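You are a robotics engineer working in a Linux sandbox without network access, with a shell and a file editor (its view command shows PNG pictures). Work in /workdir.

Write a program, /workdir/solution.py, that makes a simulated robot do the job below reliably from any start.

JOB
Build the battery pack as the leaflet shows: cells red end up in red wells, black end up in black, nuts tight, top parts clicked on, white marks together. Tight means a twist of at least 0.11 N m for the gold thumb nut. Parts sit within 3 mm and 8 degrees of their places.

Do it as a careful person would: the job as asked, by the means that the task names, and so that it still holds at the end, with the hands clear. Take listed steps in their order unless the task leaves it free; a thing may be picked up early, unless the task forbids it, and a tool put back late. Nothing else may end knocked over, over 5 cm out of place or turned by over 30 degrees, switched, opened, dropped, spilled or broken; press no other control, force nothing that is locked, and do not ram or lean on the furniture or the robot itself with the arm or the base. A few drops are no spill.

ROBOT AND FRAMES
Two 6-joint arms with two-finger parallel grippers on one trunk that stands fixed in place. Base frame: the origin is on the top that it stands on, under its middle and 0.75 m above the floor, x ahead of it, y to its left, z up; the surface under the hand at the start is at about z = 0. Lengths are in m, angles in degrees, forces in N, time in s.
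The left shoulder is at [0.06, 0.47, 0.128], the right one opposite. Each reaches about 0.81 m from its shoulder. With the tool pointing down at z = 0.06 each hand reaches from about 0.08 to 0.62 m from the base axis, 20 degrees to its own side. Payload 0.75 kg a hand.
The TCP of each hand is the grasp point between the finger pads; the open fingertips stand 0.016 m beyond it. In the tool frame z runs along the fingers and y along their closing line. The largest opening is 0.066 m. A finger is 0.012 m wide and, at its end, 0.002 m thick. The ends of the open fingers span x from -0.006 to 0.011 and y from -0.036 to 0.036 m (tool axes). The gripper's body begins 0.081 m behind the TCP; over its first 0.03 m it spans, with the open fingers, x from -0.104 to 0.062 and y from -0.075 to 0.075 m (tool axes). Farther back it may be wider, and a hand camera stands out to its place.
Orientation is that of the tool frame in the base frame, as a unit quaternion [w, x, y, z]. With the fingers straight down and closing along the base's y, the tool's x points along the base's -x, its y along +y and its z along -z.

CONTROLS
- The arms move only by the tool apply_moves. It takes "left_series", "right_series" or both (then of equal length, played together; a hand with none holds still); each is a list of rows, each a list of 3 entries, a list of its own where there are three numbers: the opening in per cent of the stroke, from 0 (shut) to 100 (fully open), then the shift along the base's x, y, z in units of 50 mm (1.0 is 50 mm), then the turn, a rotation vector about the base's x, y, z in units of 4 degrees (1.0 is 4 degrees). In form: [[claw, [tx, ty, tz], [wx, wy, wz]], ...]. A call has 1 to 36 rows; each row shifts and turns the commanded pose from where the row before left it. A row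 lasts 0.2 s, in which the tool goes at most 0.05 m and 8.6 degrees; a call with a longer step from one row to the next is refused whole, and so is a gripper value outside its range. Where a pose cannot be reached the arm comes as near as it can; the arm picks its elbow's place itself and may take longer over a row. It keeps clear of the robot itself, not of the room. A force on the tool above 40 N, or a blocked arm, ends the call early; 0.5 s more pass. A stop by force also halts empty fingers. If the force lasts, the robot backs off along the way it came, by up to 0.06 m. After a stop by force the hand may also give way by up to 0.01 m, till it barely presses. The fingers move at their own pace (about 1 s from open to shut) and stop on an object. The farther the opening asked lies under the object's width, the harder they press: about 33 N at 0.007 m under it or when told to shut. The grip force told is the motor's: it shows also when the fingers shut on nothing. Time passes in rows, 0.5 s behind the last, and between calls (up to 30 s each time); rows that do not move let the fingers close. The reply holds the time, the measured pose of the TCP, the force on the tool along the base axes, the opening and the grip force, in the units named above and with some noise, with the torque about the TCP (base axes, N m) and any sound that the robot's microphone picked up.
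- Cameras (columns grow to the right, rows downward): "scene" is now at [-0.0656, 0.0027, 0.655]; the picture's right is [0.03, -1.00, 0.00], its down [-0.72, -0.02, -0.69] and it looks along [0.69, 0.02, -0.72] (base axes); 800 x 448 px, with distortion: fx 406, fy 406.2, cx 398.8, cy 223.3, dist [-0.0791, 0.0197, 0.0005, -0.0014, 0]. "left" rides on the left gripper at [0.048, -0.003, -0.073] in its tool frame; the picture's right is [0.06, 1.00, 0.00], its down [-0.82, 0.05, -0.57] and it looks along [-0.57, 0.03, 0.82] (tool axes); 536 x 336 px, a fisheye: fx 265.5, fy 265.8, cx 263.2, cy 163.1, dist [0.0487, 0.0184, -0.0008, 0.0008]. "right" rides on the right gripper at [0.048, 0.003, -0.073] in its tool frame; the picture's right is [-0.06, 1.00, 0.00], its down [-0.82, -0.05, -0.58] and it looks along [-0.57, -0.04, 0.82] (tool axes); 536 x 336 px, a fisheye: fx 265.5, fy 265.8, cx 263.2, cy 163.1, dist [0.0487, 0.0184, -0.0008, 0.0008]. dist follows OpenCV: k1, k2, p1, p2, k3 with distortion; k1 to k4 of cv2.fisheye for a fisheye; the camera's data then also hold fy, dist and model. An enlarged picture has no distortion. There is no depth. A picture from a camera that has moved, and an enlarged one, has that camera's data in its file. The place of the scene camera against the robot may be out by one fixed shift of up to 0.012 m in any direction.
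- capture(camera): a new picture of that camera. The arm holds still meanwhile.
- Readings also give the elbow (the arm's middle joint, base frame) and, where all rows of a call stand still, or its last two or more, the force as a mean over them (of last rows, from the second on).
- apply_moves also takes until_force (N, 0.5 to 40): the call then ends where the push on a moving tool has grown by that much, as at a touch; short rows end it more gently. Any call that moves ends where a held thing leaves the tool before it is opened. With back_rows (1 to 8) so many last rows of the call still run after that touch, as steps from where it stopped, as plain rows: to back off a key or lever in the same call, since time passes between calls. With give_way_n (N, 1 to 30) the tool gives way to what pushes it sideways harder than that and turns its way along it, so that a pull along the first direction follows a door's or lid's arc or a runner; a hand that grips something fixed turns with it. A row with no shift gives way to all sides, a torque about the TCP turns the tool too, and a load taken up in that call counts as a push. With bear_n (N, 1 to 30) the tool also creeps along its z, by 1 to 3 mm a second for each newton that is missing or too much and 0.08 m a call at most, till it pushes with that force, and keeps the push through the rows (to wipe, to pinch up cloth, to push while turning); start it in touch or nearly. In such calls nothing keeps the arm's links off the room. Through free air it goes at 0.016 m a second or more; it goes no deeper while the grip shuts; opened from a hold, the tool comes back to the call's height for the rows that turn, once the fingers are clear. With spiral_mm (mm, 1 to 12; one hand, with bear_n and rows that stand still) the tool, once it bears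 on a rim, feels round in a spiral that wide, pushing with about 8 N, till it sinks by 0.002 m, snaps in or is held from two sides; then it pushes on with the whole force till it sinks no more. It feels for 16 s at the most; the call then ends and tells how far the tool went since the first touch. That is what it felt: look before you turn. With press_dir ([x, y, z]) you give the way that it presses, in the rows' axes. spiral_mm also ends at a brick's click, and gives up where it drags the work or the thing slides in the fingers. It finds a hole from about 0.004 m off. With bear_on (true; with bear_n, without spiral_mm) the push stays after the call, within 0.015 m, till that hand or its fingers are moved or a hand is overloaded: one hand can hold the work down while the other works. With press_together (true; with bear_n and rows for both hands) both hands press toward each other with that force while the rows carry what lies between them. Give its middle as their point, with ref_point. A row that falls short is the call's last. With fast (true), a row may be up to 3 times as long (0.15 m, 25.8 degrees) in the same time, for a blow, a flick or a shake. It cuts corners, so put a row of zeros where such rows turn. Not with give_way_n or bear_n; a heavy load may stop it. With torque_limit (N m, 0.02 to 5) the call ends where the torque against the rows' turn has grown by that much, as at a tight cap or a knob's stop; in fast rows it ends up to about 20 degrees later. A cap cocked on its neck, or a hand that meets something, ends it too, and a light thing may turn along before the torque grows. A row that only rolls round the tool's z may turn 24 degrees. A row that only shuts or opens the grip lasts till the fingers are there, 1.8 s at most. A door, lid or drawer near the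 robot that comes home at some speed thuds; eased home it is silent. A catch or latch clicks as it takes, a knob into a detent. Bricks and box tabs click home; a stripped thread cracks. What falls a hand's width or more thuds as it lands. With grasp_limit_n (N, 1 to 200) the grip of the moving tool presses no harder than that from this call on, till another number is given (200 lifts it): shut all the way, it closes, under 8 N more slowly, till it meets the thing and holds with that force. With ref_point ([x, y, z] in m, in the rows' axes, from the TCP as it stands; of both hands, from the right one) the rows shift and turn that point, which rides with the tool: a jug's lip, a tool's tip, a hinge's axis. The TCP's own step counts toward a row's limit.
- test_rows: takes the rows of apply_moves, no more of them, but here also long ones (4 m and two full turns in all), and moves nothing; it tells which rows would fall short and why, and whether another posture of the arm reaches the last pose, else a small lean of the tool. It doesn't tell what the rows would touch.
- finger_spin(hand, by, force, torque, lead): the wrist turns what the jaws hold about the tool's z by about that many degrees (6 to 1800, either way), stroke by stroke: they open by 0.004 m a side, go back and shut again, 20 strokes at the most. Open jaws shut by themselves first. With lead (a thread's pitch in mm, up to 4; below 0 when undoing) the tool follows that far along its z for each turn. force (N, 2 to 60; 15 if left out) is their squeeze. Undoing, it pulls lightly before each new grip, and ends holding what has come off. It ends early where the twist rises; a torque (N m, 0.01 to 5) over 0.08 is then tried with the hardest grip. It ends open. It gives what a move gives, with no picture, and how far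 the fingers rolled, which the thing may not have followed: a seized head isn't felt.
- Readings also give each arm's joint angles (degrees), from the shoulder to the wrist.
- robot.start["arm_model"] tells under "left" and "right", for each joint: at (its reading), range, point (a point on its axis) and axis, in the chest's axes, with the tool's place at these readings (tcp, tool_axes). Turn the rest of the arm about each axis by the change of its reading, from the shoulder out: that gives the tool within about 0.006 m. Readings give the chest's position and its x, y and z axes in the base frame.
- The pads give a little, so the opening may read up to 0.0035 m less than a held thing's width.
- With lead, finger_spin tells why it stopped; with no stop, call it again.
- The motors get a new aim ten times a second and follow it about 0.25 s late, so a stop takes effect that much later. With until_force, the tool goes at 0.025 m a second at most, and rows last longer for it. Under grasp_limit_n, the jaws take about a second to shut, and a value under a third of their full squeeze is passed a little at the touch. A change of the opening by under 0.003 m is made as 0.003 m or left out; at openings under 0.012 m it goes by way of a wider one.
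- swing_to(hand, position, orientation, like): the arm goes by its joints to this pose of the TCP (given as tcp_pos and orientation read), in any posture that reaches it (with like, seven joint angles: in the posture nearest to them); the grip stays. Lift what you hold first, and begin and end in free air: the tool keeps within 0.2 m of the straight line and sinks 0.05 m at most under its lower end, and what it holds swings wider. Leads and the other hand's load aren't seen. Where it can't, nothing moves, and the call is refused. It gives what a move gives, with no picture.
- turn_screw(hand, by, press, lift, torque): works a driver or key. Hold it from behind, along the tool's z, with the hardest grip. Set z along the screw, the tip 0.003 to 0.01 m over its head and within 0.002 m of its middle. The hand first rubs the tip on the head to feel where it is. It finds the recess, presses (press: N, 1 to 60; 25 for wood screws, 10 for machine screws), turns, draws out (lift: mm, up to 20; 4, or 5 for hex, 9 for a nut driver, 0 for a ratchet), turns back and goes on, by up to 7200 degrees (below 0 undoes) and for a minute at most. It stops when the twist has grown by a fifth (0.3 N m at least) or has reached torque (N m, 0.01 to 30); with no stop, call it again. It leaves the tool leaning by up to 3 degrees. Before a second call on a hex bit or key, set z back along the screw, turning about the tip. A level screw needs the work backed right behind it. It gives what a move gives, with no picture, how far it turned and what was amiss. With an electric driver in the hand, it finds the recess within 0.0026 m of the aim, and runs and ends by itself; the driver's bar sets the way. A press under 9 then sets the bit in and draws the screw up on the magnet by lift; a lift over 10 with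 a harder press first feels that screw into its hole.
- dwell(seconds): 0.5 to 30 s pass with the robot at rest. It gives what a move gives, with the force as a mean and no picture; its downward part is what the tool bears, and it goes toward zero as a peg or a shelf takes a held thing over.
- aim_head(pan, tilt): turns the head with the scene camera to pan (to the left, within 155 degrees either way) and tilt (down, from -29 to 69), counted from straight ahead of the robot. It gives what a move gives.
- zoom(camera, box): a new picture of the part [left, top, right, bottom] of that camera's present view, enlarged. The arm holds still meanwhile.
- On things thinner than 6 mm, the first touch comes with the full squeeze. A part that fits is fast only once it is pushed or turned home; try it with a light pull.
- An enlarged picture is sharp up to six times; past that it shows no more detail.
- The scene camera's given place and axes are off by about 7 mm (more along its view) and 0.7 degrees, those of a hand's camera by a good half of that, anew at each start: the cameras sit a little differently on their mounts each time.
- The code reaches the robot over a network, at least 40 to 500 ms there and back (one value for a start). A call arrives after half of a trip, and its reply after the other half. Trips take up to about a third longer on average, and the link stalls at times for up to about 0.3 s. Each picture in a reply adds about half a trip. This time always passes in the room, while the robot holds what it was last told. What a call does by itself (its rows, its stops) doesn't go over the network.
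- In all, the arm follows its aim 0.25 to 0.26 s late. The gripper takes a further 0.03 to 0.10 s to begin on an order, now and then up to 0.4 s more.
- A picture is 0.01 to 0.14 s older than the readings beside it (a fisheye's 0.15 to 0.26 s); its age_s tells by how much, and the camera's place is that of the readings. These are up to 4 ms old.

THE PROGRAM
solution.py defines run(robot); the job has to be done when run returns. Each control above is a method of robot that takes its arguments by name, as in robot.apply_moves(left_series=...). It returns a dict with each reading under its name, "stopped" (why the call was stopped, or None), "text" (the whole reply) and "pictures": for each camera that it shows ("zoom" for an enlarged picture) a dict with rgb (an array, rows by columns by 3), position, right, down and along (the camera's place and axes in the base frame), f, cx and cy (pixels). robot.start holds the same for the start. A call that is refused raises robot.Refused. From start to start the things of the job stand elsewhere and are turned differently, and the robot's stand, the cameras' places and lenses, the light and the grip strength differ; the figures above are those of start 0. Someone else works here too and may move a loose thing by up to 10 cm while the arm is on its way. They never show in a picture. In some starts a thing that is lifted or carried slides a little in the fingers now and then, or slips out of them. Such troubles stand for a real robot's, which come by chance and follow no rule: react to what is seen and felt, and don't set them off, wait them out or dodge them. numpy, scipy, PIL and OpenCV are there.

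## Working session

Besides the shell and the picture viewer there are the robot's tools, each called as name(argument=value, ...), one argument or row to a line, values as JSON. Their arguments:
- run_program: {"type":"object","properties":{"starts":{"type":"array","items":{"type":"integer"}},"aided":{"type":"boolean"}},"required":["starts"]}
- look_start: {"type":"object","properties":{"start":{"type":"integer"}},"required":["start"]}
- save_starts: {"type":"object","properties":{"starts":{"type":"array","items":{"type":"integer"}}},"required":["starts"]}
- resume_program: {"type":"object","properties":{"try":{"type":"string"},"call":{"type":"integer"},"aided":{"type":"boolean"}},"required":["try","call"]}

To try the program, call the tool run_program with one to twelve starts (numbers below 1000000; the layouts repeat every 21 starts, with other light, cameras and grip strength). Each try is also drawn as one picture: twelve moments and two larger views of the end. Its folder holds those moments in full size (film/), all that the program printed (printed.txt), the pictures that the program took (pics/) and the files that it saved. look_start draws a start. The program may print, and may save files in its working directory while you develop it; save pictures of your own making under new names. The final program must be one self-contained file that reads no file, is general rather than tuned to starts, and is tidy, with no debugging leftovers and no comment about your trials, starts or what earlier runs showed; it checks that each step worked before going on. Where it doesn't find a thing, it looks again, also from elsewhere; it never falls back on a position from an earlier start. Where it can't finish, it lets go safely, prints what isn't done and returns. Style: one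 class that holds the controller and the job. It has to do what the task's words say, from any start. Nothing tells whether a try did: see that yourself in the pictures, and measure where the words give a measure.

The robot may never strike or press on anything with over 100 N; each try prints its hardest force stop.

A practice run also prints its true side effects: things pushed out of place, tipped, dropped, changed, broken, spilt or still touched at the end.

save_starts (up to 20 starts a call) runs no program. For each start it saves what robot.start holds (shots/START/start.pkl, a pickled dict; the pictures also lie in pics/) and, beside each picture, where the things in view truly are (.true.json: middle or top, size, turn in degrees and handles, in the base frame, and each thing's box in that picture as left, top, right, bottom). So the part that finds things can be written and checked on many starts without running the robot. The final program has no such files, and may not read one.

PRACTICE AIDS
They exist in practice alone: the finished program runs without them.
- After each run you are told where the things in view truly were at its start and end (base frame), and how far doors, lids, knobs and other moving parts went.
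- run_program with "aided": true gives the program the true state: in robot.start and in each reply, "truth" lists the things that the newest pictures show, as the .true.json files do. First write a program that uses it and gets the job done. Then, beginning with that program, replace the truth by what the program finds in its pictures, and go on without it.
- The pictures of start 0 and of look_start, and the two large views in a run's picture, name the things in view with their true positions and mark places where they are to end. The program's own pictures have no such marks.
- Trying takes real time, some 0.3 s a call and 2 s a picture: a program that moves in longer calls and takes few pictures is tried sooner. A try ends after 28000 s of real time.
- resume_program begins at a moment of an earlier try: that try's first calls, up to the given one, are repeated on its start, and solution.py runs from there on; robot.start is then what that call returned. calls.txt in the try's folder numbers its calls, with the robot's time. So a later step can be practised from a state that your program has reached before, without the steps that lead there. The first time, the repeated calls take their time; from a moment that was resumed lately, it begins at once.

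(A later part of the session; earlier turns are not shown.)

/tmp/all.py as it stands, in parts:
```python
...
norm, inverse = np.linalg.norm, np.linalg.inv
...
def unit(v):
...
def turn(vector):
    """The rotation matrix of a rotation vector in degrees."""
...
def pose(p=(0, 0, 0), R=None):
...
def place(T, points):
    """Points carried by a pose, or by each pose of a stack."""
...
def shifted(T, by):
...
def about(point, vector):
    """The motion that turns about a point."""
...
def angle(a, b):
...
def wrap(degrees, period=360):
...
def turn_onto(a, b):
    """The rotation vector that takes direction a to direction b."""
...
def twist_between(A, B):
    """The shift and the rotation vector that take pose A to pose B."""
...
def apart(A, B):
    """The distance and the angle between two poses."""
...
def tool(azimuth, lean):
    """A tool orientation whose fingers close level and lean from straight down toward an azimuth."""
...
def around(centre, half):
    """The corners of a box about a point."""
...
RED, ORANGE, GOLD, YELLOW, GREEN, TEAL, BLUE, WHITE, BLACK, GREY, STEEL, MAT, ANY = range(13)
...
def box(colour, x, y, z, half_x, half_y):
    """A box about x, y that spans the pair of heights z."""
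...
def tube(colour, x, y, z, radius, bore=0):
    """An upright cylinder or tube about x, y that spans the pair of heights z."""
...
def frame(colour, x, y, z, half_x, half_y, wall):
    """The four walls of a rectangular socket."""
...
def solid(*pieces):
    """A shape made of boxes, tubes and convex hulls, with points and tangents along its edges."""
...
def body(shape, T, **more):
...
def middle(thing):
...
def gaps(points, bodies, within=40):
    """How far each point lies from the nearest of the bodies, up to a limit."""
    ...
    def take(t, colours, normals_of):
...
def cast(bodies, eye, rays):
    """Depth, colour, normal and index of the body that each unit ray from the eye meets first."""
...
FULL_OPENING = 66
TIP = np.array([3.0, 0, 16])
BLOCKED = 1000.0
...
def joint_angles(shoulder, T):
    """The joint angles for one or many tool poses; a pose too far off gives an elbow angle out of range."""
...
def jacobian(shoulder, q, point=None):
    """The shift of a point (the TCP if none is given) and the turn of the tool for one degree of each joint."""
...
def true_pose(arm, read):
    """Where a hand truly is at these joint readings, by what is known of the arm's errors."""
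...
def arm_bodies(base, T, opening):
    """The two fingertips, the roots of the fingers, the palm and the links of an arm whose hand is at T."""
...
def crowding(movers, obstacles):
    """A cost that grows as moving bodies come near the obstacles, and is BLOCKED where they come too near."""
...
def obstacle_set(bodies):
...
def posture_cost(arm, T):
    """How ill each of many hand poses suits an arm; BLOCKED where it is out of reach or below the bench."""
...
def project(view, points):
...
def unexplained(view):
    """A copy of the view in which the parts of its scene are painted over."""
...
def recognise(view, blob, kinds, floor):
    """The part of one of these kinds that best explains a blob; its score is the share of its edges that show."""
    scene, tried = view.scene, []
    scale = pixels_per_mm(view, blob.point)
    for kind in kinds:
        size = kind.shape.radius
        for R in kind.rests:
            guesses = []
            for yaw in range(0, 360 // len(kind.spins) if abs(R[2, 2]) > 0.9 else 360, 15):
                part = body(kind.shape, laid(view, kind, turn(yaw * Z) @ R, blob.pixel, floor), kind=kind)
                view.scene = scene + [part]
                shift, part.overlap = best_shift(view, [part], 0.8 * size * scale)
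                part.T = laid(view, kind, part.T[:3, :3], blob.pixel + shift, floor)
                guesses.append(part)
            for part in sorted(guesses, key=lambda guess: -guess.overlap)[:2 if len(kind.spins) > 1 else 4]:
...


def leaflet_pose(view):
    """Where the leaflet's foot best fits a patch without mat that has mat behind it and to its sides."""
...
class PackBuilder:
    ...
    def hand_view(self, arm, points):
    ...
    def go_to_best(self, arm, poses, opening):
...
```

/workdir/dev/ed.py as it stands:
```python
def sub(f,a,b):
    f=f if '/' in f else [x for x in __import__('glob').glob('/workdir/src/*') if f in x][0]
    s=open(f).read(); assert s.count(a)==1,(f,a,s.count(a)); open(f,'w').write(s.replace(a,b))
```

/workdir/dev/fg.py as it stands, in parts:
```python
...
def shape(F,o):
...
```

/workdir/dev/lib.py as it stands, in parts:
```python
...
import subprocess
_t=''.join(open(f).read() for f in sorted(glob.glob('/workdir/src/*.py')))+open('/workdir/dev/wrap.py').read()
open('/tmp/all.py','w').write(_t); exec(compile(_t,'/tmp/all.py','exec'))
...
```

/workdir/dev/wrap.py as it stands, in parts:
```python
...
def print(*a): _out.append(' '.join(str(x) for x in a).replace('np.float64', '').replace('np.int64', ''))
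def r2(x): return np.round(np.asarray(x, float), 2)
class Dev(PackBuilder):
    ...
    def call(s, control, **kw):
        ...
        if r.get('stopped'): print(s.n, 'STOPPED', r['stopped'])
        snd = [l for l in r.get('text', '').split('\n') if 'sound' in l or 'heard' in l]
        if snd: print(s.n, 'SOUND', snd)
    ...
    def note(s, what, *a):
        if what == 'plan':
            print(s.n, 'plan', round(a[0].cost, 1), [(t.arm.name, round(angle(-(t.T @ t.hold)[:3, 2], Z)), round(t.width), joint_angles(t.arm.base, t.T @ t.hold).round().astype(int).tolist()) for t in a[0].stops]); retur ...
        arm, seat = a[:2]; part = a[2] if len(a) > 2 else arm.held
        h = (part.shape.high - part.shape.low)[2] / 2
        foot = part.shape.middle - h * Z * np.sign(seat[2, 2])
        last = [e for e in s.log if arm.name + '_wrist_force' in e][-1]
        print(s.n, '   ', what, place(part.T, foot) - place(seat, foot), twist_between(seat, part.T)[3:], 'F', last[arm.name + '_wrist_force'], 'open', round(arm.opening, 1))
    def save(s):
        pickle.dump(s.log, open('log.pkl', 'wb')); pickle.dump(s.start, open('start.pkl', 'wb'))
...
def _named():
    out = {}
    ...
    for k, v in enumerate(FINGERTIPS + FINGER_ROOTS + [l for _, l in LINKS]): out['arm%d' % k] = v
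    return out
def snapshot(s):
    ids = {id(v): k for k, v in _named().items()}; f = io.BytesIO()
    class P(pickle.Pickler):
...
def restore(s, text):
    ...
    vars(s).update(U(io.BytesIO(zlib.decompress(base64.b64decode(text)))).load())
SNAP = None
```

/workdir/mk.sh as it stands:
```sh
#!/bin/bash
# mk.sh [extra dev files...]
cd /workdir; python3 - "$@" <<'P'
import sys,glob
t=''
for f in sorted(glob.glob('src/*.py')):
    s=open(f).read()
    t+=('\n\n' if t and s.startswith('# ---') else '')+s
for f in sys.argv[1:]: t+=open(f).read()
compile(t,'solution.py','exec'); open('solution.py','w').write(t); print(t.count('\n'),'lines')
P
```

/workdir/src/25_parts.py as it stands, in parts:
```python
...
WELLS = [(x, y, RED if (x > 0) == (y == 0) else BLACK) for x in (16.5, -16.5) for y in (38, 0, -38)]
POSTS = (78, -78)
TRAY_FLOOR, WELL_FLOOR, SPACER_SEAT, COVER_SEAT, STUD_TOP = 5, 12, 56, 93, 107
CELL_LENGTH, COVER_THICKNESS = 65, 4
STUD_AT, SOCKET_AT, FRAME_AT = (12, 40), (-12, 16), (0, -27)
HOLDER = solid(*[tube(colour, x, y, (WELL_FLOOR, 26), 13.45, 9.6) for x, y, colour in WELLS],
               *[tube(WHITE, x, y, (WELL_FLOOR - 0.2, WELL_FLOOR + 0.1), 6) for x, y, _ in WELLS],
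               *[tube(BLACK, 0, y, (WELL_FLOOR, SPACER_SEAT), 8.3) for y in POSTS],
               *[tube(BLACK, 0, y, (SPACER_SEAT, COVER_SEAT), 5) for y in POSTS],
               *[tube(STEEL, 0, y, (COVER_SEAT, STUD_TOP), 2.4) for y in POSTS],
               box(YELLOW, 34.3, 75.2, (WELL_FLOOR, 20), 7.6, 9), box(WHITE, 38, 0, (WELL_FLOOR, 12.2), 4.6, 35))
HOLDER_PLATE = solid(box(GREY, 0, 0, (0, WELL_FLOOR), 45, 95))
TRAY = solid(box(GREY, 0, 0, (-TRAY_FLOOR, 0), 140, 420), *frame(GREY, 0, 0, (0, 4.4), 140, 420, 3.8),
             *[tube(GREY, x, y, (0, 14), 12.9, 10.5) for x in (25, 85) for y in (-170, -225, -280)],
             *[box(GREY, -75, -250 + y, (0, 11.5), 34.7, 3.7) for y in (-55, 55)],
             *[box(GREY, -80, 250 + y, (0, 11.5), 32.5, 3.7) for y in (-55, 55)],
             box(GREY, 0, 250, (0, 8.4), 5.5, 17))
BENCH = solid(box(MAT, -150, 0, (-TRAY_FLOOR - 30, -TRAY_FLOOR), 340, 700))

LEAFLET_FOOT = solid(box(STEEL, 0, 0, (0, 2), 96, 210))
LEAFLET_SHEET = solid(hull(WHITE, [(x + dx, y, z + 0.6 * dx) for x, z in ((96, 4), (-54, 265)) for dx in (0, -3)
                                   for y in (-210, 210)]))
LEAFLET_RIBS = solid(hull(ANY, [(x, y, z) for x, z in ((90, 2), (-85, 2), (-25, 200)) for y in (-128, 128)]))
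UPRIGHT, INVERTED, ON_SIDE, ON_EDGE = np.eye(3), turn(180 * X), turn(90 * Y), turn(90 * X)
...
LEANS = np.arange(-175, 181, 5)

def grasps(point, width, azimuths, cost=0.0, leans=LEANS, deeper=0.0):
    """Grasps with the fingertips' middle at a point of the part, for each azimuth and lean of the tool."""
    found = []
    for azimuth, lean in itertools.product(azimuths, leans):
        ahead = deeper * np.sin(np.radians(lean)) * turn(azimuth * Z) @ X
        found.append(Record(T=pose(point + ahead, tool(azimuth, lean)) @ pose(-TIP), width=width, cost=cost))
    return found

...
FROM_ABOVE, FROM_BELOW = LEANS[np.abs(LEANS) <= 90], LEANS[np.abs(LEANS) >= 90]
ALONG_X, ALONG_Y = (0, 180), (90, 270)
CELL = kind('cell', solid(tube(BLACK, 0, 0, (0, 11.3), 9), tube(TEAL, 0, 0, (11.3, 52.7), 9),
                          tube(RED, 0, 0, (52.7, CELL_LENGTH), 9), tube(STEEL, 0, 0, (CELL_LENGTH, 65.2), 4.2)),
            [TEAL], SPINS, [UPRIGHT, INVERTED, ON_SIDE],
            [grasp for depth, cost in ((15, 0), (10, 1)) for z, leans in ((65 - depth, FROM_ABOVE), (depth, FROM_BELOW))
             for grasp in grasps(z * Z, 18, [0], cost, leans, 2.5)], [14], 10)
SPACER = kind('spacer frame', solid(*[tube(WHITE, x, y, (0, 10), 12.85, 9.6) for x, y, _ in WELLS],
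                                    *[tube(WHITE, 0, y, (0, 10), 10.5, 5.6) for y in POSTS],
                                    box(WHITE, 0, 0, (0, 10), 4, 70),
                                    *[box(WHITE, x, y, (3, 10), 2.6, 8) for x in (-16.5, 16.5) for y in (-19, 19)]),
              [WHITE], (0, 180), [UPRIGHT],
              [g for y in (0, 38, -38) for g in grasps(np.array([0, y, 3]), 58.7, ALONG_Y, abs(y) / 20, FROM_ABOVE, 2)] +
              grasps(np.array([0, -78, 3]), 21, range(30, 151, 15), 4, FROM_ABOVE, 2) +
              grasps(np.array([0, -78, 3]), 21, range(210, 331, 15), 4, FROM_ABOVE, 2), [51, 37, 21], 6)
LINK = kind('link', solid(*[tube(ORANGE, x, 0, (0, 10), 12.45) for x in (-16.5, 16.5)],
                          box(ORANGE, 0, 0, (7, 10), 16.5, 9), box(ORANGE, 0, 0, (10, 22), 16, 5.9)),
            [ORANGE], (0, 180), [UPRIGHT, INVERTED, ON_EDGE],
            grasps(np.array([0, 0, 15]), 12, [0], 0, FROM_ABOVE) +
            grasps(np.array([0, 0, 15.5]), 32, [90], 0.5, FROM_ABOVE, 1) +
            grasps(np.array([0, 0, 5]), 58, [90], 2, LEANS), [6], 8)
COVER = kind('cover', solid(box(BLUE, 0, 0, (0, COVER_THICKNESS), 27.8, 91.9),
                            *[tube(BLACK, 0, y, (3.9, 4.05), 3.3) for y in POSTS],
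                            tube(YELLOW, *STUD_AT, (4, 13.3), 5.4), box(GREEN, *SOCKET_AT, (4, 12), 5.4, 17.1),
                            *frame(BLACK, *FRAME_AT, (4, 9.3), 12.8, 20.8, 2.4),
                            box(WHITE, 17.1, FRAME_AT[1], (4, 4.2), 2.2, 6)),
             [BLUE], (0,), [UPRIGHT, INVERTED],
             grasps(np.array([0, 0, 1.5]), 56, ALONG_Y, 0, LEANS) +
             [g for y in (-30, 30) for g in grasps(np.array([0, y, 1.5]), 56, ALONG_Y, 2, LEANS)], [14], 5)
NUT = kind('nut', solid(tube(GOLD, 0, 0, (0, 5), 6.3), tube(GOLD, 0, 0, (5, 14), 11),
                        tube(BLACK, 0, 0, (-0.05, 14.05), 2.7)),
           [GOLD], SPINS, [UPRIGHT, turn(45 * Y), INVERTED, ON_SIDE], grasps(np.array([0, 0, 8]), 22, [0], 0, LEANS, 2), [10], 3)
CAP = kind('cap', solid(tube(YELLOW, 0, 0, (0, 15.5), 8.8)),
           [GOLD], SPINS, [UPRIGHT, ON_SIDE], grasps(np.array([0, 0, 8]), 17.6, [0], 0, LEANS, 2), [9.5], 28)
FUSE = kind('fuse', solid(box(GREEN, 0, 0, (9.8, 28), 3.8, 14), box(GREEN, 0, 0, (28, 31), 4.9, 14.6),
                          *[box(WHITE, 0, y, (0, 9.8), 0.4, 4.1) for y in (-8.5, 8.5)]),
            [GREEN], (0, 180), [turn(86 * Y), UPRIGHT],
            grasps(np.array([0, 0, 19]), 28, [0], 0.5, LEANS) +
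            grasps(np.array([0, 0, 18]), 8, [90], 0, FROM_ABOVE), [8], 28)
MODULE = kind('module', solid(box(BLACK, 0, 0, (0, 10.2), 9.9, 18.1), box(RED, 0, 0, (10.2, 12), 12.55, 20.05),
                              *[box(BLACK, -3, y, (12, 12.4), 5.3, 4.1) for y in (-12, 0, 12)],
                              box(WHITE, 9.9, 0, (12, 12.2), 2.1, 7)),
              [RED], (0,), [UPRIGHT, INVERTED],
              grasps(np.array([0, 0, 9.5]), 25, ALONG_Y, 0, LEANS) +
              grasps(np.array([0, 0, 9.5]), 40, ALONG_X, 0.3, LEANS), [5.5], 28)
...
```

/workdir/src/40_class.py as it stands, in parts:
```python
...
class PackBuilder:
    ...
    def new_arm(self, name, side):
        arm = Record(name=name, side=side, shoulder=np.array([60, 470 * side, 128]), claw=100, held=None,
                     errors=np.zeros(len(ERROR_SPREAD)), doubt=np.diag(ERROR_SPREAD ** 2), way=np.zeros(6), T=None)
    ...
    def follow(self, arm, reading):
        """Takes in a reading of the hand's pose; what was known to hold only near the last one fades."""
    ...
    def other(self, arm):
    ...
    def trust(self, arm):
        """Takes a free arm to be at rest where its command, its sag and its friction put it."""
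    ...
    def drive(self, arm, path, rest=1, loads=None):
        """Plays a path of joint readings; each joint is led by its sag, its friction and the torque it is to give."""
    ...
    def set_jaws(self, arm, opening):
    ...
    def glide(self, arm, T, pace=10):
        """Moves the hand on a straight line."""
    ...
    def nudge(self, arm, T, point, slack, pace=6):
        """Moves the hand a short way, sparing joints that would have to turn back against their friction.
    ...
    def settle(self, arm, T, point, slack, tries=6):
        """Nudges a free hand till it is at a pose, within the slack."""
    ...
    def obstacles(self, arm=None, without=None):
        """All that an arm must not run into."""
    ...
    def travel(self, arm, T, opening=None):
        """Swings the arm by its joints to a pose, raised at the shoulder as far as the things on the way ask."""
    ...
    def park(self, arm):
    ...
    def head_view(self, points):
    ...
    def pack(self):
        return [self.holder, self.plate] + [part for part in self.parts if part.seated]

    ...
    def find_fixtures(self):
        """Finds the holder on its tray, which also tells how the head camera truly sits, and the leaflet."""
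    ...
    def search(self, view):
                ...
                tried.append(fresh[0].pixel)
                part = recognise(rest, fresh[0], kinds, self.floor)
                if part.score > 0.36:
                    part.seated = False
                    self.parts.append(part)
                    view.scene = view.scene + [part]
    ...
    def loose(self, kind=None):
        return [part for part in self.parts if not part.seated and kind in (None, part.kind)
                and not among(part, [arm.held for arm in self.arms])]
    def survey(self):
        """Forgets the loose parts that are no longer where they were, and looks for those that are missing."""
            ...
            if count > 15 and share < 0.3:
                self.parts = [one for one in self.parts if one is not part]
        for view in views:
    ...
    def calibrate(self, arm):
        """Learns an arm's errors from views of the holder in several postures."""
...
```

```bash
cd /workdir; cat > src/45_handling.py <<'E'

    # ------------------------------------------------------------ planning

    def site(self, arm, part, poses, play, aloft=False):
        """All ways for an arm to hold a part at each of these poses, by pose, spin and grasp, with their costs."""
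        kind = part.kind
        holds = [Record(T=inverse(arm.grip), width=arm.width, cost=0)] if arm.held is part else kind.grasps
        spun = np.array(poses)[:, None] @ kind.spins
        hands = spun[:, :, None] @ np.array([hold.T for hold in holds])
        cost = posture_cost(arm, hands) + [1 + hold.cost / 2 for hold in holds]
        return Record(arm=arm, shape=kind.shape, holds=holds, poses=spun, play=play, aloft=aloft, hands=hands,
                      cost=cost, least=cost.min(1), known=set(), obstacles=self.obstacles(without=part))

    def examine(self, site, index):
        """What the arm would touch or hide in one way to hold a part, as a cost."""
        arm, T = site.arm, site.hands[index]
        opening = min(site.holds[index[2]].width + site.play, FULL_OPENING)
        bodies = arm_bodies(arm.base, T, opening)
        cost = crowding(bodies, site.obstacles)
        if cost < BLOCKED:
            away = T @ pose(-40 * Z) if site.aloft else shifted(T, 45 * Z)
            hidden = cast(bodies[2:], self.eye[:3, 3], unit(place(T, [TIP]) - self.eye[:3, 3]))[3][0] >= 0
            cost += (crowding(bodies[:5], obstacle_set([body(site.shape, site.poses[index[:2]])])) + 2 * hidden
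                     + (posture_cost(arm, away) + crowding(arm_bodies(arm.base, away, opening), site.obstacles)) / 4)
        return cost

    def cheapest(self, routes):
        """The cheapest of some routes, each a list of legs that carry a part from one site to another."""
        def charge(site, index, cost):
            site.cost[index] += cost
            site.least[index[0]] = site.cost[index[0]].min(0)

        for _ in range(2500):
            totals = [sum(sum(site.least for site in leg).min(1) + 6 for leg in legs) for legs in routes]
            k = np.argmin([total.min() for total in totals])
            if totals[k].min() >= BLOCKED:
                break
            stops = []
            for leg in routes[k]:
                spots = [min(totals[k].argmin(), len(site.poses) - 1) for site in leg]
                hold = sum(site.least[spot] for site, spot in zip(leg, spots)).argmin()
                stops += [(site, (spot, site.cost[spot, :, hold].argmin(), hold)) for site, spot in zip(leg, spots)]
            unknown = [(site, index) for site, index in stops if index not in site.known]
            for site, index in unknown:
                site.known.add(index)
                charge(site, index, self.examine(site, index) - 1)
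            if unknown:
                continue
            meeting = [arm_bodies(site.arm.base, site.hands[index], 40)[4:] for site, index in stops if site.aloft]
            if meeting and crowding(meeting[0], obstacle_set(meeting[1])) > 1:
                charge(*stops[2], 3)
                continue
            return Record(cost=totals[k].min(), stops=[
                Record(arm=site.arm, aloft=site.aloft, T=site.poses[index[:2]], spin=index[1], hold=site.holds[index[2]])
                for site, index in stops])
        return Record(cost=BLOCKED, stops=[])

    def resting_poses(self, part, rests):
        """Poses in which a part could be laid down on free spots of the tray."""
        others = [thing for thing in self.obstacles(without=part).bodies if thing.shape not in (TRAY, BENCH)]
        poses = []
        for R, x, y in itertools.product(rests, (-95, -60, 0), range(-360, 361, 45)):
            for yaw in range(0, 360 // len(part.kind.spins) if abs(R[2, 2]) > 0.9 else 360, 15):
                turned = turn(yaw * Z) @ R
                rise = -(part.shape.points @ turned[2]).min()
                T = self.tray.T @ pose([x, y, rise] - turned @ part.shape.middle * [1, 1, 0], turned)
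                points = shifted(T, 1 * Z)
                points = place(points, part.shape.probes) * [1, 1, 0] + (TRAY_FLOOR + 4) * Z
                if gaps(points, others + [body(TRAY_FITTINGS, self.tray.T)], 14).min() > 13:
                    poses.append(T)
        return poses

    def plan(self, part, seat):
        """How to get a part to its seat: directly, from hand to hand, or by laying it down on the way."""
        starts = [self.site(arm, part, [part.T], 14) for arm in self.arms]
        ends = [self.site(arm, part, [seat], 7) for arm in self.arms]
        routes = [self.cheapest([[leg] for leg in zip(starts, ends)])]
        if routes[0].cost > 22 and part.kind is CELL:
            poses = [pose(point, turn(yaw * Z) @ ON_SIDE) @ pose(-CELL.shape.middle) for yaw in range(0, 360, 30)
                     for point in ([430, -130, 170], [430, 130, 170], [480, 0, 220])]
            aloft = [self.site(arm, part, poses, 20, aloft=True) for arm in self.arms]
            routes.append(self.cheapest([[(starts[a], aloft[a]), (aloft[1 - a], ends[1 - a])] for a in (0, 1)]))
        if min(route.cost for route in routes) > (60 if part.kind is CELL else 22):
            if poses := self.resting_poses(part, part.kind.rests[:1]):
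                laid_down = [self.site(arm, part, poses, 14) for arm in self.arms]
                routes.append(self.cheapest([[(starts[a], laid_down[a]), (laid_down[b], ends[b])]
                                             for a, b in itertools.product((0, 1), repeat=2)]))
        return min(routes, key=lambda route: route.cost)

    def way_for_held(self, arm, poses):
        """The best of some poses for the held part, as it truly lies in the fingers."""
        route = self.cheapest([[[self.site(arm, arm.held, poses, 7)]]] if poses else [])
        if not route.stops:
            raise RuntimeError(f'the {arm.name} hand cannot set the {arm.held.kind.name} down as it holds it')
        return route.stops[0]

    # ------------------------------------------------------------ handling

    def region(self, arm, part, *poses):
        """The points that a picture of a part at some poses, and of the fingertips, has to hold."""
        corners = around(part.shape.middle, (part.shape.high - part.shape.low) / 2 + 8)
        tips = place(arm.T, around(TIP - 10 * Z, [12, arm.opening / 2 + 10, 15]))
        return np.vstack([tips] + [place(T, corners) for T in (part.T, *poses)])

    def forget(self, part):
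        self.parts = [one for one in self.parts if one is not part]

    def close_on(self, arm, part, hold):
        """Shuts the fingers on a part and checks by their opening that it is between them."""
        self.set_jaws(arm, 0)
        if not -5 < arm.opening - hold.width < 2.5:
            self.set_jaws(arm, hold.width + 14)
            return False
        off_centre = place(inverse(arm.T) @ part.T @ hold.T, TIP)[1]
        arm.held, arm.width, arm.grip = part, hold.width, pose(-off_centre * Y) @ inverse(arm.T) @ part.T
        return True

    def rise(self, arm, height):
        self.glide(arm, shifted(true_pose(arm, arm.aim), height * Z), 6)
        self.trust(arm)

    def pick(self, part, stop):
        arm, hold = stop.arm, stop.hold
        part.T = stop.T
        rise = place(part.T, part.shape.points)[:, 2].max() - place(part.T @ hold.T, TIP)[2] + 14
        self.park(self.other(arm))
        self.travel(arm, shifted(part.T @ hold.T, rise * Z), hold.width + 14)
        for doubt in (3, 1):
            self.look(arm, self.region(arm, part), [(part, doubt * np.array([1, 1, 0.8]), doubt)], 1 + doubt)
            if part.score < 0.35:
                self.forget(part)
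                raise RuntimeError(f'the {part.kind.name} is no longer where it was')
            level(part)
            T = part.T @ hold.T
            self.settle(arm, shifted(T, (rise - 8) * Z), place(T, TIP) + rise * Z, [1, 1, 4, 1, 1, 1], 3)
        self.nudge(arm, T, place(T, TIP), [0.4, 0.4, 0.5, 0.5, 0.5, 0.5])
        self.settle(arm, T, place(T, TIP), [1, 1, 1, 1.2, 1.2, 1.2], 3)
        grasped = self.close_on(arm, part, hold)
        self.rise(arm, rise + 12)
        if not grasped:
            raise RuntimeError(f'the fingers missed the {part.kind.name}')

    def look_at_held(self, arm, *poses, doubt=1.5, host=None):
        part = arm.held
        twist = 2.5 * doubt * min(1, 40 / part.shape.radius)
        self.look(arm, self.region(arm, part, *poses), [(part, doubt, twist)] + ([(host, 0.3, 0.15)] if host else []),
                  1.5 + doubt)
        if part.score < 0.35:
            raise RuntimeError(f'the {part.kind.name} has slipped')

    def let_go(self, arm, play=8):
        arm.held = None
        self.set_jaws(arm, arm.width + play)

    def hand_over(self, part, give, take):
        giver, taker = give.arm, take.arm
        self.travel(giver, give.T @ inverse(giver.grip))
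        self.look_at_held(giver)
        hold = Record(T=inverse(give.T) @ take.T @ take.hold.T, width=take.hold.width)
        self.travel(taker, part.T @ hold.T @ pose(-45 * Z), hold.width + 24)
        for back in (22, 0):
            self.look(taker, self.region(taker, part), [(part, 1, 1)], 4)
            giver.grip = inverse(giver.T) @ part.T
            T = part.T @ hold.T @ pose(-back * Z)
            self.glide(taker, T, 6)
            self.settle(taker, T, place(T, TIP), [0.8, 0.8, 0.8, 1.2, 1.2, 1.2], 4)
        if not self.close_on(taker, part, hold):
            raise RuntimeError('the second hand missed the cell')
        self.let_go(giver, 22)
        self.glide(giver, giver.T @ pose(-45 * Z), 8)
        self.park(giver)

    def lay_down(self, arm, poses):
        part = arm.held
        T = self.way_for_held(arm, poses).T
        self.travel(arm, shifted(T, 25 * Z) @ inverse(arm.grip))
        self.look_at_held(arm)
        self.glide(arm, shifted(T, 8 * Z) @ inverse(arm.grip), 6)
        self.settle(arm, shifted(T, 6 * Z) @ inverse(arm.grip), T[:3, 3], [3, 3, 2, 1, 1, 2], 2)
        self.glide(arm, shifted(T, -2 * Z) @ inverse(arm.grip), 3)
        self.let_go(arm, 12)
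        part.T = T
        self.rise(arm, 30)
        self.look(arm, self.region(arm, part), [(part, 3, 3)], 5)

    def bear(self, arm, point, force):
        """Pushes straight down at a point with a force and eases off again; returns how low the hand went."""
        load = np.degrees(jacobian(arm.base, arm.aim + arm.errors[:6], point)[:3]).T @ (-force * Z)
        shares = np.linspace(0, 1, int(force / 3) + 2)[1:, None]
        self.drive(arm, [arm.aim] * len(shares), 3, shares * load)
        self.note('bear', arm)
        lowest = arm.T
        self.drive(arm, [arm.aim] * len(shares), 1, (1 - shares) * load)
        return lowest

    def insert(self, arm, target):
        """Lowers the held part into its seat past each of its gates, feeling for the way where it is stopped."""
        part, host = arm.held, self.host(target)
        spin = part.kind.spins[self.way_for_held(arm, [self.seat(target)]).spin]
        foot = part.shape.middle - np.sign(target.T[2, 2]) * (part.shape.high - part.shape.low)[2] / 2 * Z
        long = norm(part.shape.high[:2]) / 60
        turns = [0.7 / max(long, 1)] * 2 + [3 if len(part.kind.spins) > 2 else 0.3 / long]

        def seat():
            return self.seat(target) @ spin

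        def offset():
            return np.r_[place(part.T, foot) - place(seat(), foot), twist_between(seat(), part.T)[5]]

        def aim(height, lead=np.zeros(3)):
            T = shifted(about(seat()[:3, 3], lead[2] * Z) @ seat(), [*lead[:2], height])
            return T @ inverse(arm.grip), place(T, foot)

        def look(doubt):
            self.look_at_held(arm, seat(), doubt=doubt, host=host)
            self.note('looked', arm, seat())

        def feel(gate):
            lead = np.zeros(3)
            for k in range(16):
                self.nudge(arm, *aim(gate - min(3 + k, 5), lead), [0.15, 0.15, 1, *turns], 3)
                self.note('feel', arm, seat())
                if offset()[2] < gate - 2:
                    break
                spot = 0.4 * np.sqrt(k) * np.array([np.cos(1.1 * k), np.sin(1.1 * k), 0])
                lead = lead + np.clip(spot - offset()[[0, 1, 3]], -1.5, 1.5) * [1, 1, turns[2] < 3]
                lead = spot + np.clip(lead - spot, [-2.5, -2.5, -1], [2.5, 2.5, 1])
            self.trust(arm)

        self.travel(arm, aim(part.kind.gates[0] + 28)[0])
        look(2)
        for gate in part.kind.gates:
            for attempt in range(5):
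                if offset()[2] < gate - 1.5:
                    break
                if attempt == 4:
                    raise RuntimeError(f'the {part.kind.name} does not go into its place')
                self.glide(arm, aim(gate + 9)[0], 6)
                self.settle(arm, *aim(gate + 7), [0.8, 0.8, 2, *turns], 3)
                look(0.6)
                self.settle(arm, *aim(gate + 3.5), [0.5, 0.5, 1.5, *turns], 3)
                feel(gate)
                look(0.6)
        if part.kind is not NUT:
            self.glide(arm, aim(-1)[0], 3)
            self.note('down', arm, seat())
            self.bear(arm, aim(0)[1], part.kind.push)
            self.note('pushed', arm, seat())
E
cat > src/50_job.py <<'E'

    # ------------------------------------------------------------ the job

    def host(self, target):
        """The seated part that a place lies on, if it does not lie on the holder."""
        return next((part for part in self.parts if part.place and part.kind is target.on), None)

    def seat(self, target):
        return (self.host(target) or self.holder).T @ target.T

    def filled(self, target):
        return any(part.place is target for part in self.parts)

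    def miss(self, part, target):
        """How far a part lies from a place: sideways, in height, and by its turn."""
        seat = self.seat(target)
        shift = middle(part) - place(seat, part.shape.middle)
        if len(part.kind.spins) > 2:
            return norm(shift[:2]), shift[2], angle(part.T[:3, 2], seat[:3, 2])
        return norm(shift[:2]), shift[2], min(apart(part.T, seat @ spin)[1] for spin in part.kind.spins)

    def confirm(self, arm, part, target):
        """Looks whether a part that was let go sits in its place."""
        self.look(arm, self.region(arm, part), [(part, 1.5, 2)], 3)
        aside, high, turned = self.miss(part, target)
        self.note('miss', part, target)
        if part.score < 0.35:
            self.forget(part)
        elif aside < 2.5 and high < 2 and turned < 5:
            part.place = target

    def bring(self, target):
        """Takes a loose part to a place, or one stage nearer to it."""
        seat = self.seat(target)
        parts = sorted(self.loose(target.kind), key=lambda part: norm(middle(part) - seat[:3, 3]))
        if not parts:
            raise RuntimeError(f'no loose {target.kind.name} is in sight')
        route, part = min(((self.plan(part, seat), part) for part in parts[:2]), key=lambda pair: pair[0].cost)
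        self.note('plan', route)
        if not route.stops:
            raise RuntimeError(f'no way was found to bring a {target.kind.name} to its place')
        first, *stages, last = route.stops
        self.pick(part, first)
        if stages and not stages[0].aloft:
            return self.lay_down(first.arm, [stages[0].T])
        if stages:
            self.hand_over(part, *stages)
        self.insert(last.arm, target)
        self.let_go(last.arm)
        part.T = shifted(part.T, -self.miss(part, target)[1] * Z * 0.5)
        self.rise(last.arm, 35)
        self.confirm(last.arm, part, target)

    def recover(self):
        """Frees both hands and takes them out of the way."""
        for arm in self.arms:
            part = arm.held
            if part and arm.opening < arm.width - 5:
                self.forget(part)
                self.let_go(arm, 14)
            elif part:
                self.rise(arm, 40)
                self.lay_down(arm, self.resting_poses(part, part.kind.rests))
            self.park(arm)

    def fill(self, target):
        for _ in range(8):
            try:
                self.survey()
                if not self.filled(target):
                    self.bring(target)
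                if self.filled(target):
                    return
            except RuntimeError as trouble:
                print(f'Trying again, as {trouble}.')
                self.recover()
        raise RuntimeError(f'{target.name} is not done')

    def prepare(self):
        for arm in self.arms:
            goal = joint_angles(arm.shoulder, pose([330, 620 * arm.side, 260], tool(30 * arm.side, 0)))
            raised = arm.read - 8 * np.eye(6)[1]
            self.drive(arm, [*np.linspace(arm.read, raised, 4)[1:], *np.linspace(raised, goal, 22)[1:]])
            self.trust(arm)
        self.find_fixtures()
        self.survey()
        for arm in self.arms:
            self.calibrate(arm)

    def build(self):
        self.prepare()
        for target in PLACES:
            self.fill(target)
E
cat > /tmp/p.py <<'E'
exec(open('dev/ed.py').read())
sub('25_parts',"""TRAY = solid(box(GREY, 0, 0, (-TRAY_FLOOR, 0), 140, 420), *frame(GREY, 0, 0, (0, 4.4), 140, 420, 3.8),
             *[tube(GREY, x, y, (0, 14), 12.9, 10.5) for x in (25, 85) for y in (-170, -225, -280)],
             *[box(GREY, -75, -250 + y, (0, 11.5), 34.7, 3.7) for y in (-55, 55)],
             *[box(GREY, -80, 250 + y, (0, 11.5), 32.5, 3.7) for y in (-55, 55)],
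             box(GREY, 0, 250, (0, 8.4), 5.5, 17))
""","""FITTINGS = [*frame(GREY, 0, 0, (0, 4.4), 140, 420, 3.8),
            *[tube(GREY, x, y, (0, 14), 12.9, 10.5) for x in (25, 85) for y in (-170, -225, -280)],
            *[box(GREY, -75, -250 + y, (0, 11.5), 34.7, 3.7) for y in (-55, 55)],
            *[box(GREY, -80, 250 + y, (0, 11.5), 32.5, 3.7) for y in (-55, 55)],
            box(GREY, 0, 250, (0, 8.4), 5.5, 17)]
TRAY, TRAY_FITTINGS = solid(box(GREY, 0, 0, (-TRAY_FLOOR, 0), 140, 420), *FITTINGS), solid(*FITTINGS)
""")
sub('25_parts','''def grasps(point, width, azimuths, cost=0.0, leans=LEANS, deeper=0.0):
    """Grasps with the fingertips' middle at a point of the part, for each azimuth and lean of the tool."""
    found = []
    for azimuth, lean in itertools.product(azimuths, leans):
        ahead = deeper * np.sin(np.radians(lean)) * turn(azimuth * Z) @ X
''','''def grasps(point, width, azimuths, cost=0.0, leans=LEANS, deeper=0.0, higher=0.0):
    """Grasps with the fingertips' middle at a point of the part, for each azimuth and lean of the tool.

    A leaning tool goes so much deeper and higher, which keeps the fingertips' corners well placed.
    """
    found = []
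    for azimuth, lean in itertools.product(azimuths, leans):
        slant = np.sin(np.radians(lean))
        ahead = deeper * slant * turn(azimuth * Z) @ X + higher * abs(slant) * Z
''')
sub('25_parts',"""             grasps(np.array([0, 0, 1.5]), 56, ALONG_Y, 0, LEANS) +
             [g for y in (-30, 30) for g in grasps(np.array([0, y, 1.5]), 56, ALONG_Y, 2, LEANS)], [14], 5)""",
"""             [grasp for y, aside in ((0, 0), (30, 2), (-30, 2), (55, 5), (-55, 5)) for z, shallow in ((-2, 0), (0.8, 2))
              for grasp in grasps(np.array([0, y, z]), 56, ALONG_Y, aside + shallow, FROM_ABOVE, 0, 5)], [14], 5)""")
sub('25_parts',"[51, 37, 21], 6)","[37, 21], 6)")
open('src/25_parts.py','a').write('''

def target_place(name, kind, at, R=UPRIGHT, on=None):
    """A place of the pack, in the frame of the holder or of the part that it lies on."""
    return Record(name=name, kind=kind, T=pose(at, R), on=on)


PLACES = ([target_place('a cell in a red well', CELL, [x, y, WELL_FLOOR]) for x, y, colour in WELLS if colour == RED]
          + [target_place('a cell in a black well', CELL, [x, y, WELL_FLOOR + CELL_LENGTH], INVERTED)
             for x, y, colour in WELLS if colour == BLACK]
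          + [target_place('the spacer frame', SPACER, [0, 0, SPACER_SEAT])]
          + [target_place('a link', LINK, [0, y, LINK_SEAT]) for y in (-38, 0, 38)]
          + [target_place('the cover', COVER, [0, 0, COVER_SEAT])]
          + [target_place('a thumb nut', NUT, [0, y, COVER_SEAT + COVER_THICKNESS]) for y in POSTS]
          + [target_place('the dust cap', CAP, [*STUD_AT, COVER_THICKNESS], on=COVER),
             target_place('the fuse', FUSE, [*SOCKET_AT, COVER_THICKNESS], on=COVER),
             target_place('the balance module', MODULE, [*FRAME_AT, COVER_THICKNESS], on=COVER)])
''')
sub('25_parts',"TRAY_FLOOR, WELL_FLOOR, SPACER_SEAT, COVER_SEAT, STUD_TOP = 5, 12, 56, 93, 107","TRAY_FLOOR, WELL_FLOOR, SPACER_SEAT, LINK_SEAT, COVER_SEAT, STUD_TOP = 5, 12, 56, 71, 93, 107")
sub('35_search','''def leaflet_pose(view):''','''def level(part):
    """Takes a part that seems nearly level to be level."""
    for R in part.kind.rests:
        up = part.T[:3, :3] @ R[2]
        if angle(up, Z) < 2.2:
            part.T = about(middle(part), turn_onto(up, Z)) @ part.T


def leaflet_pose(view):''')
sub('35_search',"""        for R in kind.rests:
            guesses = []""","""        for R in kind.rests:
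            if any(part.kind is kind and part.score > 0.55 for part in tried):
                break
            guesses = []""")
sub('40_class',"[part for part in self.parts if part.seated]","[part for part in self.parts if part.place]")
sub('40_class',"if not part.seated and kind in","if not part.place and kind in")
sub('40_class',"""                part = recognise(rest, fresh[0], kinds, self.floor)
                if part.score > 0.36:
                    part.seated = False
""","""                size = max(kind.shape.radius for kind in kinds)
                close = unexplained(self.head_view(around(fresh[0].point, [1.2 * size, 1.2 * size, 20])))
                part = recognise(close, Record(point=fresh[0].point, pixel=project(close, fresh[0].point)), kinds, self.floor)
                if part.score > 0.36:
                    part.place = None
""")
sub('40_class',"self.parts = [one for one in self.parts if one is not part]","self.forget(part)")
sub('40_class',"claw=100, held=None,","claw=100, held=None, width=0,")
sub('dev/wrap.py',"""        if what == 'plan':
            print(s.n, 'plan', round(a[0].cost, 1), [(t.arm.name, round(angle(-(t.T @ t.hold)[:3, 2], Z)), round(t.width), joint_angles(t.arm.base, t.T @ t.hold).round().astype(int).tolist()) for t in a[0].stops]); return
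""","""        if what == 'plan':
            print(s.n, 'plan', round(a[0].cost, 1), [(t.arm.name, round(angle(-(t.T @ t.hold.T)[:3, 2], Z)), round(t.hold.width), joint_angles(t.arm.base, t.T @ t.hold.T).round().astype(int).tolist()) for t in a[0].stops]); return
        if what == 'miss': print(s.n, '  miss', r2(s.miss(*a)), 'holder', r2(twist_between(s.tray.T, s.holder.T)[[0, 1, 5]])); return
        if what == 'bear': print(s.n, '    bear', r2(twist_between(true_pose(a[0], a[0].aim), a[0].T)), s.log[-1][a[0].name + '_wrist_force']); return
""")
sub('dev/wrap.py',"    def save(s):","""    def fill(s, target):
        k = [i for i, p in enumerate(PLACES) if p is target][0]
        open(f'snap_{k}.txt', 'w').write(f'{s.n} ' + snapshot(s)); print(s.n, '=====', k, target.name, 'cpu', round(time.process_time()))
        super().fill(target)
    def build(s):
        if SNAP: restore(s, SNAP)
        else: s.prepare()
        for target in PLACES[:UPTO]:
            if not s.filled(target): s.fill(target)
    def save(s):""")
sub('dev/wrap.py',"SNAP = None","SNAP, UPTO = None, 99")
sub('dev/wrap.py',"    return out\ndef snapshot","    for k, v in enumerate(PLACES): out['place%d' % k] = v\n    return out\ndef snapshot")
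sub('dev/wrap.py',"if 'sound' in l or 'heard' in l]","if any(w in l for w in ('sound', 'heard', 'click', 'thud', 'crack', 'microphone'))]")
E
python3 /tmp/p.py; grep -n "not in (TRAY\|kind in (None" src/*.py
cat > dev/p1.py <<'E'
exec(open('/workdir/dev/lib.py').read())
import builtins; P=builtins.print
TN={'pack cell':CELL,'cell spacer frame':SPACER,'cell link':LINK,'pack cover':COVER,'gold thumb nut':NUT,'balance module':MODULE,'green plug-in fuse':FUSE,'yellow dust cap':CAP}
def world(s):
    S=pickle.load(open(f'shots/{s}/start.pkl','rb')); b=Dev(Record(start=S)); T={}
    for f in glob.glob(f'shots/{s}/pics/*.true.json'):
        for t in json.load(open(f))['things']: T[(t['name'],tuple(t['centre']))]=t
    X0=[t for t in T.values() if 'spacer' in t['name']][0]['centre'][0]*1000+75
    b.fixtures=[body(sh,pose([X0,30,5])) for sh in (HOLDER,TRAY,HOLDER_PLATE,BENCH)]; b.holder,b.tray,b.plate=b.fixtures[:3]
    b.eye=pose([-72,0,645])
    for t in T.values():
        c=np.array(t['centre'])*1000
        if 'leaflet' in t['name']: b.fixtures+=[body(sh,pose([c[0],c[1],0],turn((t['yaw']-90)*Z))) for sh in (LEAFLET_FOOT,LEAFLET_SHEET,LEAFLET_RIBS)]
        if t['name'] in TN:
            k=TN[t['name']]; yaw=t['yaw']-(0 if k is LINK and 0 else 90)
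            R=turn(yaw*Z)@(k.rests[0] if t['tilt']>45 else np.eye(3))
            b.parts.append(body(k.shape,pose(c-R@k.shape.middle,R),kind=k,place=None))
    for a in b.arms:
        a.errors[6]=OFF; b.follow(a,pose([330,620*a.side,260],tool(30*a.side,0)))
    return b,X0
OFF=-10
if __name__=='__main__':
  for s in map(int,sys.argv[1:]):
    b,X0=world(s); P('start',s,X0)
    for tg in PLACES:
        t=time.time(); seat=b.seat(tg); parts=sorted(b.loose(tg.kind),key=lambda p:norm(middle(p)-seat[:3,3]))
        if not parts: P('  none',tg.name); continue
        r,p=min(((b.plan(p,seat),p) for p in parts[:2]),key=lambda x:x[0].cost)
        P('  ',tg.kind.name[:5],round(r.cost),[(x.arm.name[0],round(angle(-(x.T@x.hold.T)[:3,2],Z)),round(x.hold.width)) for x in r.stops],round(time.time()-t),'s')
        p.T=seat; p.place=tg
E
sed -i 's/thing.shape not in (TRAY, BENCH)/not among(thing.shape, (TRAY, BENCH))/' src/45_handling.py
sed -i 's/and kind in (None, part.kind)/and among(kind, (None, part.kind))/' src/40_class.py
(timeout 550 python3 dev/p1.py 9 > /tmp/a.txt 2>&1 &  timeout 550 python3 dev/p1.py 7 > /tmp/b.txt 2>&1; wait); paste /tmp/a.txt /tmp/b.txt | column -t -s$'\t'
```

```text
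src/40_class.py:292:        return [part for part in self.parts if not part.place and kind in (None, part.kind)
src/45_handling.py:60:        others = [thing for thing in self.obstacles(without=part).bodies if thing.shape not in (TRAY, BENCH)]bash: column: command not found
```

```bash
cat /tmp/a.txt /tmp/b.txt
```

```text
start 9 490.0
   cell 7 [('l', 35, 18), ('l', 35, 18)] 1 s
   cell 9 [('r', 40, 18), ('r', 40, 18)] 0 s
   cell 9 [('r', 35, 18), ('r', 35, 18)] 1 s
   cell 17 [('r', 35, 18), ('r', 56, 18), ('l', 56, 18), ('l', 35, 18)] 6 s
   cell 18 [('r', 35, 18), ('r', 56, 18), ('l', 55, 18), ('l', 35, 18)] 7 s
   cell 15 [('r', 35, 18), ('r', 56, 18), ('l', 55, 18), ('l', 35, 18)] 1 s
   space 9 [('r', 40, 59), ('r', 40, 59)] 0 s
   link 10 [('l', 40, 32), ('l', 40, 32)] 0 s
   link 8 [('l', 35, 32), ('l', 35, 32)] 0 s
   link 7 [('l', 30, 32), ('l', 30, 32)] 0 s
   cover 9 [('l', 40, 56), ('l', 40, 56)] 0 s
   nut 16 [('r', 15, 22), ('r', 15, 22), ('l', 20, 22), ('l', 20, 22)] 8 s
  none a thumb nut
   cap 7 [('l', 25, 18), ('l', 25, 18)] 0 s
   fuse 18 [('l', 4, 28), ('l', 4, 28), ('l', 26, 28), ('l', 60, 28)] 7 s
   modul 17 [('l', 20, 25), ('l', 20, 25), ('l', 40, 25), ('l', 40, 25)] 2 s
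start 7 540.0
   cell 9 [('l', 40, 18), ('l', 40, 18)] 2 s
   cell 10 [('r', 50, 18), ('r', 50, 18)] 2 s
   cell 9 [('r', 40, 18), ('r', 40, 18)] 1 s
   cell 17 [('r', 35, 18), ('r', 56, 18), ('l', 45, 18), ('l', 55, 18)] 3 s
   cell 19 [('r', 35, 18), ('r', 56, 18), ('l', 29, 18), ('l', 65, 18)] 5 s
   cell 15 [('r', 40, 18), ('r', 52, 18), ('l', 56, 18), ('l', 35, 18)] 1 s
   space 11 [('r', 35, 21), ('r', 35, 21)] 0 s
   link 19 [('r', 50, 12), ('r', 50, 12)] 1 s
   link 12 [('l', 40, 12), ('l', 40, 12)] 1 s
   link 11 [('l', 40, 32), ('l', 40, 32)] 0 s
   cover 11 [('l', 40, 56), ('l', 40, 56)] 0 s
   nut 7 [('l', 25, 22), ('l', 25, 22)] 1 s
   nut 7 [('r', 40, 22), ('r', 40, 22)] 0 s
   cap 7 [('l', 35, 18), ('l', 35, 18)] 0 s
   fuse 12 [('l', 36, 28), ('l', 50, 28)] 0 s
   modul 1000 [] 2 s
```

```bash
cd /workdir; ls -t v | head -30; ls pics | head
```

```text
a.png
b.png
l17.png
l7.png
l
m18.png
m12.png
m6.png
m0.png
```

```bash
cd /workdir; ls v/l | head; python3 -c "
import cv2
for f in ['l17','l7']: print(cv2.imread('v/'+f+'.png').shape)"; grep -l -i leaflet dev/*.py; ls runs/006_start0/pics runs/006_start1/pics | head -40
```

```text
v/l
(480, 1600, 3)
(480, 1600, 3)
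dev/p1.py
dev/t4.py
runs/006_start0/pics:
000_left.json
000_left.png
000_right.json
000_right.png
000_scene.json
000_scene.png

runs/006_start1/pics:
000_left.json
000_left.png
000_right.json
000_right.png
000_scene.json
000_scene.png
```

View /workdir/v/l17.png

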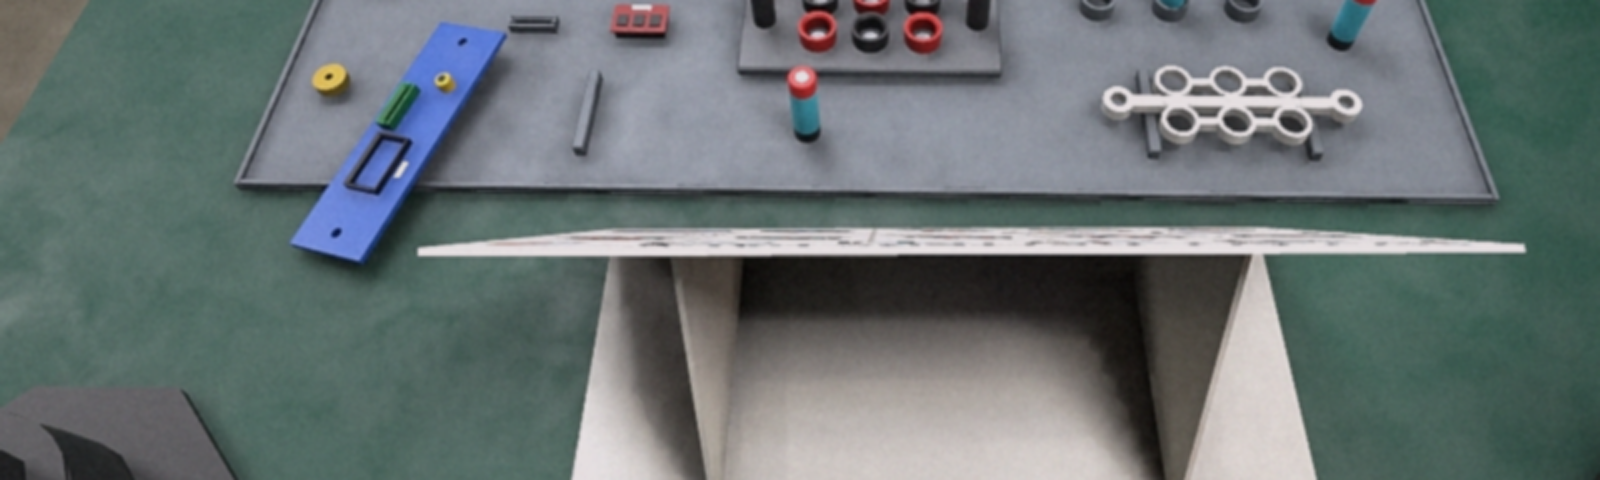

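```bash
cd /workdir; for d in runs/00[678]*; do echo $d $(ls $d/pics/*.png | wc -l) $(ls $d | tr '\n' ' '); done; ls pics | wc -l; python3 -c "
import cv2
for f in ['b','m0','m6']: print(cv2.imread('v/'+f+'.png').shape)"; cat dev/e1.py | head -30
```

```text
runs/006_start0 3 calls.txt film film.png log.pkl pics printed.txt solution.py
runs/006_start1 3 calls.txt film film.png log.pkl pics printed.txt solution.py
runs/007_start15 41 calls.txt film film.png log.pkl pics printed.txt solution.py
runs/007_start24 43 calls.txt film film.png log.pkl pics printed.txt solution.py
runs/007_start3 43 calls.txt film film.png log.pkl pics printed.txt solution.py
runs/007_start36 41 calls.txt film film.png log.pkl pics printed.txt solution.py
runs/008_start1 3 calls.txt film film.png log.pkl pics printed.txt solution.py
runs/008_start7 3 calls.txt film film.png log.pkl pics printed.txt solution.py
0
(807, 1440, 3)
(1344, 1600, 3)
(1344, 1600, 3)
def run(robot):
    x=X(robot); t0=time.time()
    x.go('right',[0.3,-0.6,0.25],DOWN)
    x.keep(robot.aim_head(pan=0,tilt=45)); x.cap('scene')
    h='left'
    x.go(h,[0.40,0.15,0.2],ori(-45,30)); x.show(h,'arr')
    for i in range(4): x.go(h); x.show(h,'zero')
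    for ax in range(3):
        for sg in (1,-1):
            for i in range(6):
                d=np.zeros(3);d[ax]=sg*0.001
                x.go(h,x.cmd[h][0]+d); x.show(h,f'ax{ax} {sg}')
    x.keep(robot.dwell(seconds=10)); x.show(h,'dwell')
    print('real',time.time()-t0)
    P=np.array([0.36,0.0,0.36])
    x.go(h,[0.40,0.1,0.3],ori(-60,60))
    for g in (100,0):
      for roll in ((0,45,90,135,170) if g else (135,90,0,-45,-90,-135)):
        x.go(h,P,ori(-80,90,roll),g,hold=4); x.show(h,f'roll {roll}')
        x.zat(P+[0,0.075,0],260,tag=f'roll {roll} g {g}')
    print('real',time.time()-t0)
    x.save()
```

```bash
cd /workdir; cat > dev/e8.py <<'E'
UPTO = 11
_prep = Dev.prepare
def prepare(s):
    _prep(s)
    if s.holder.T[0, 3] < 465:
        arm = s.arms[0]; sheet = s.fixtures[5]; c = middle(sheet); poses = []
        for d, el, az, roll in itertools.product((260, 300), (20, 30, 40, 50), (0, 15, 30), range(0, 360, 30)):
            v = turn(az * Z) @ turn(-el * Y) @ X
            R = turn(turn_onto(Z, -v)) @ turn(roll * Z); poses.append(pose(c + d * v, R) @ inverse(arm.mount))
        s.go_to_best(arm, poses, 66)
        for y in (-105, 105):
            for zz in (60, 200): s.hand_view(arm, place(sheet.T, around([96 - 0.575 * zz, y, zz], [30, 110, 60])))
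        s.park(arm)
Dev.prepare = prepare
E
./mk.sh dev/wrap.py dev/e8.py
```

```text
1699 lines
```

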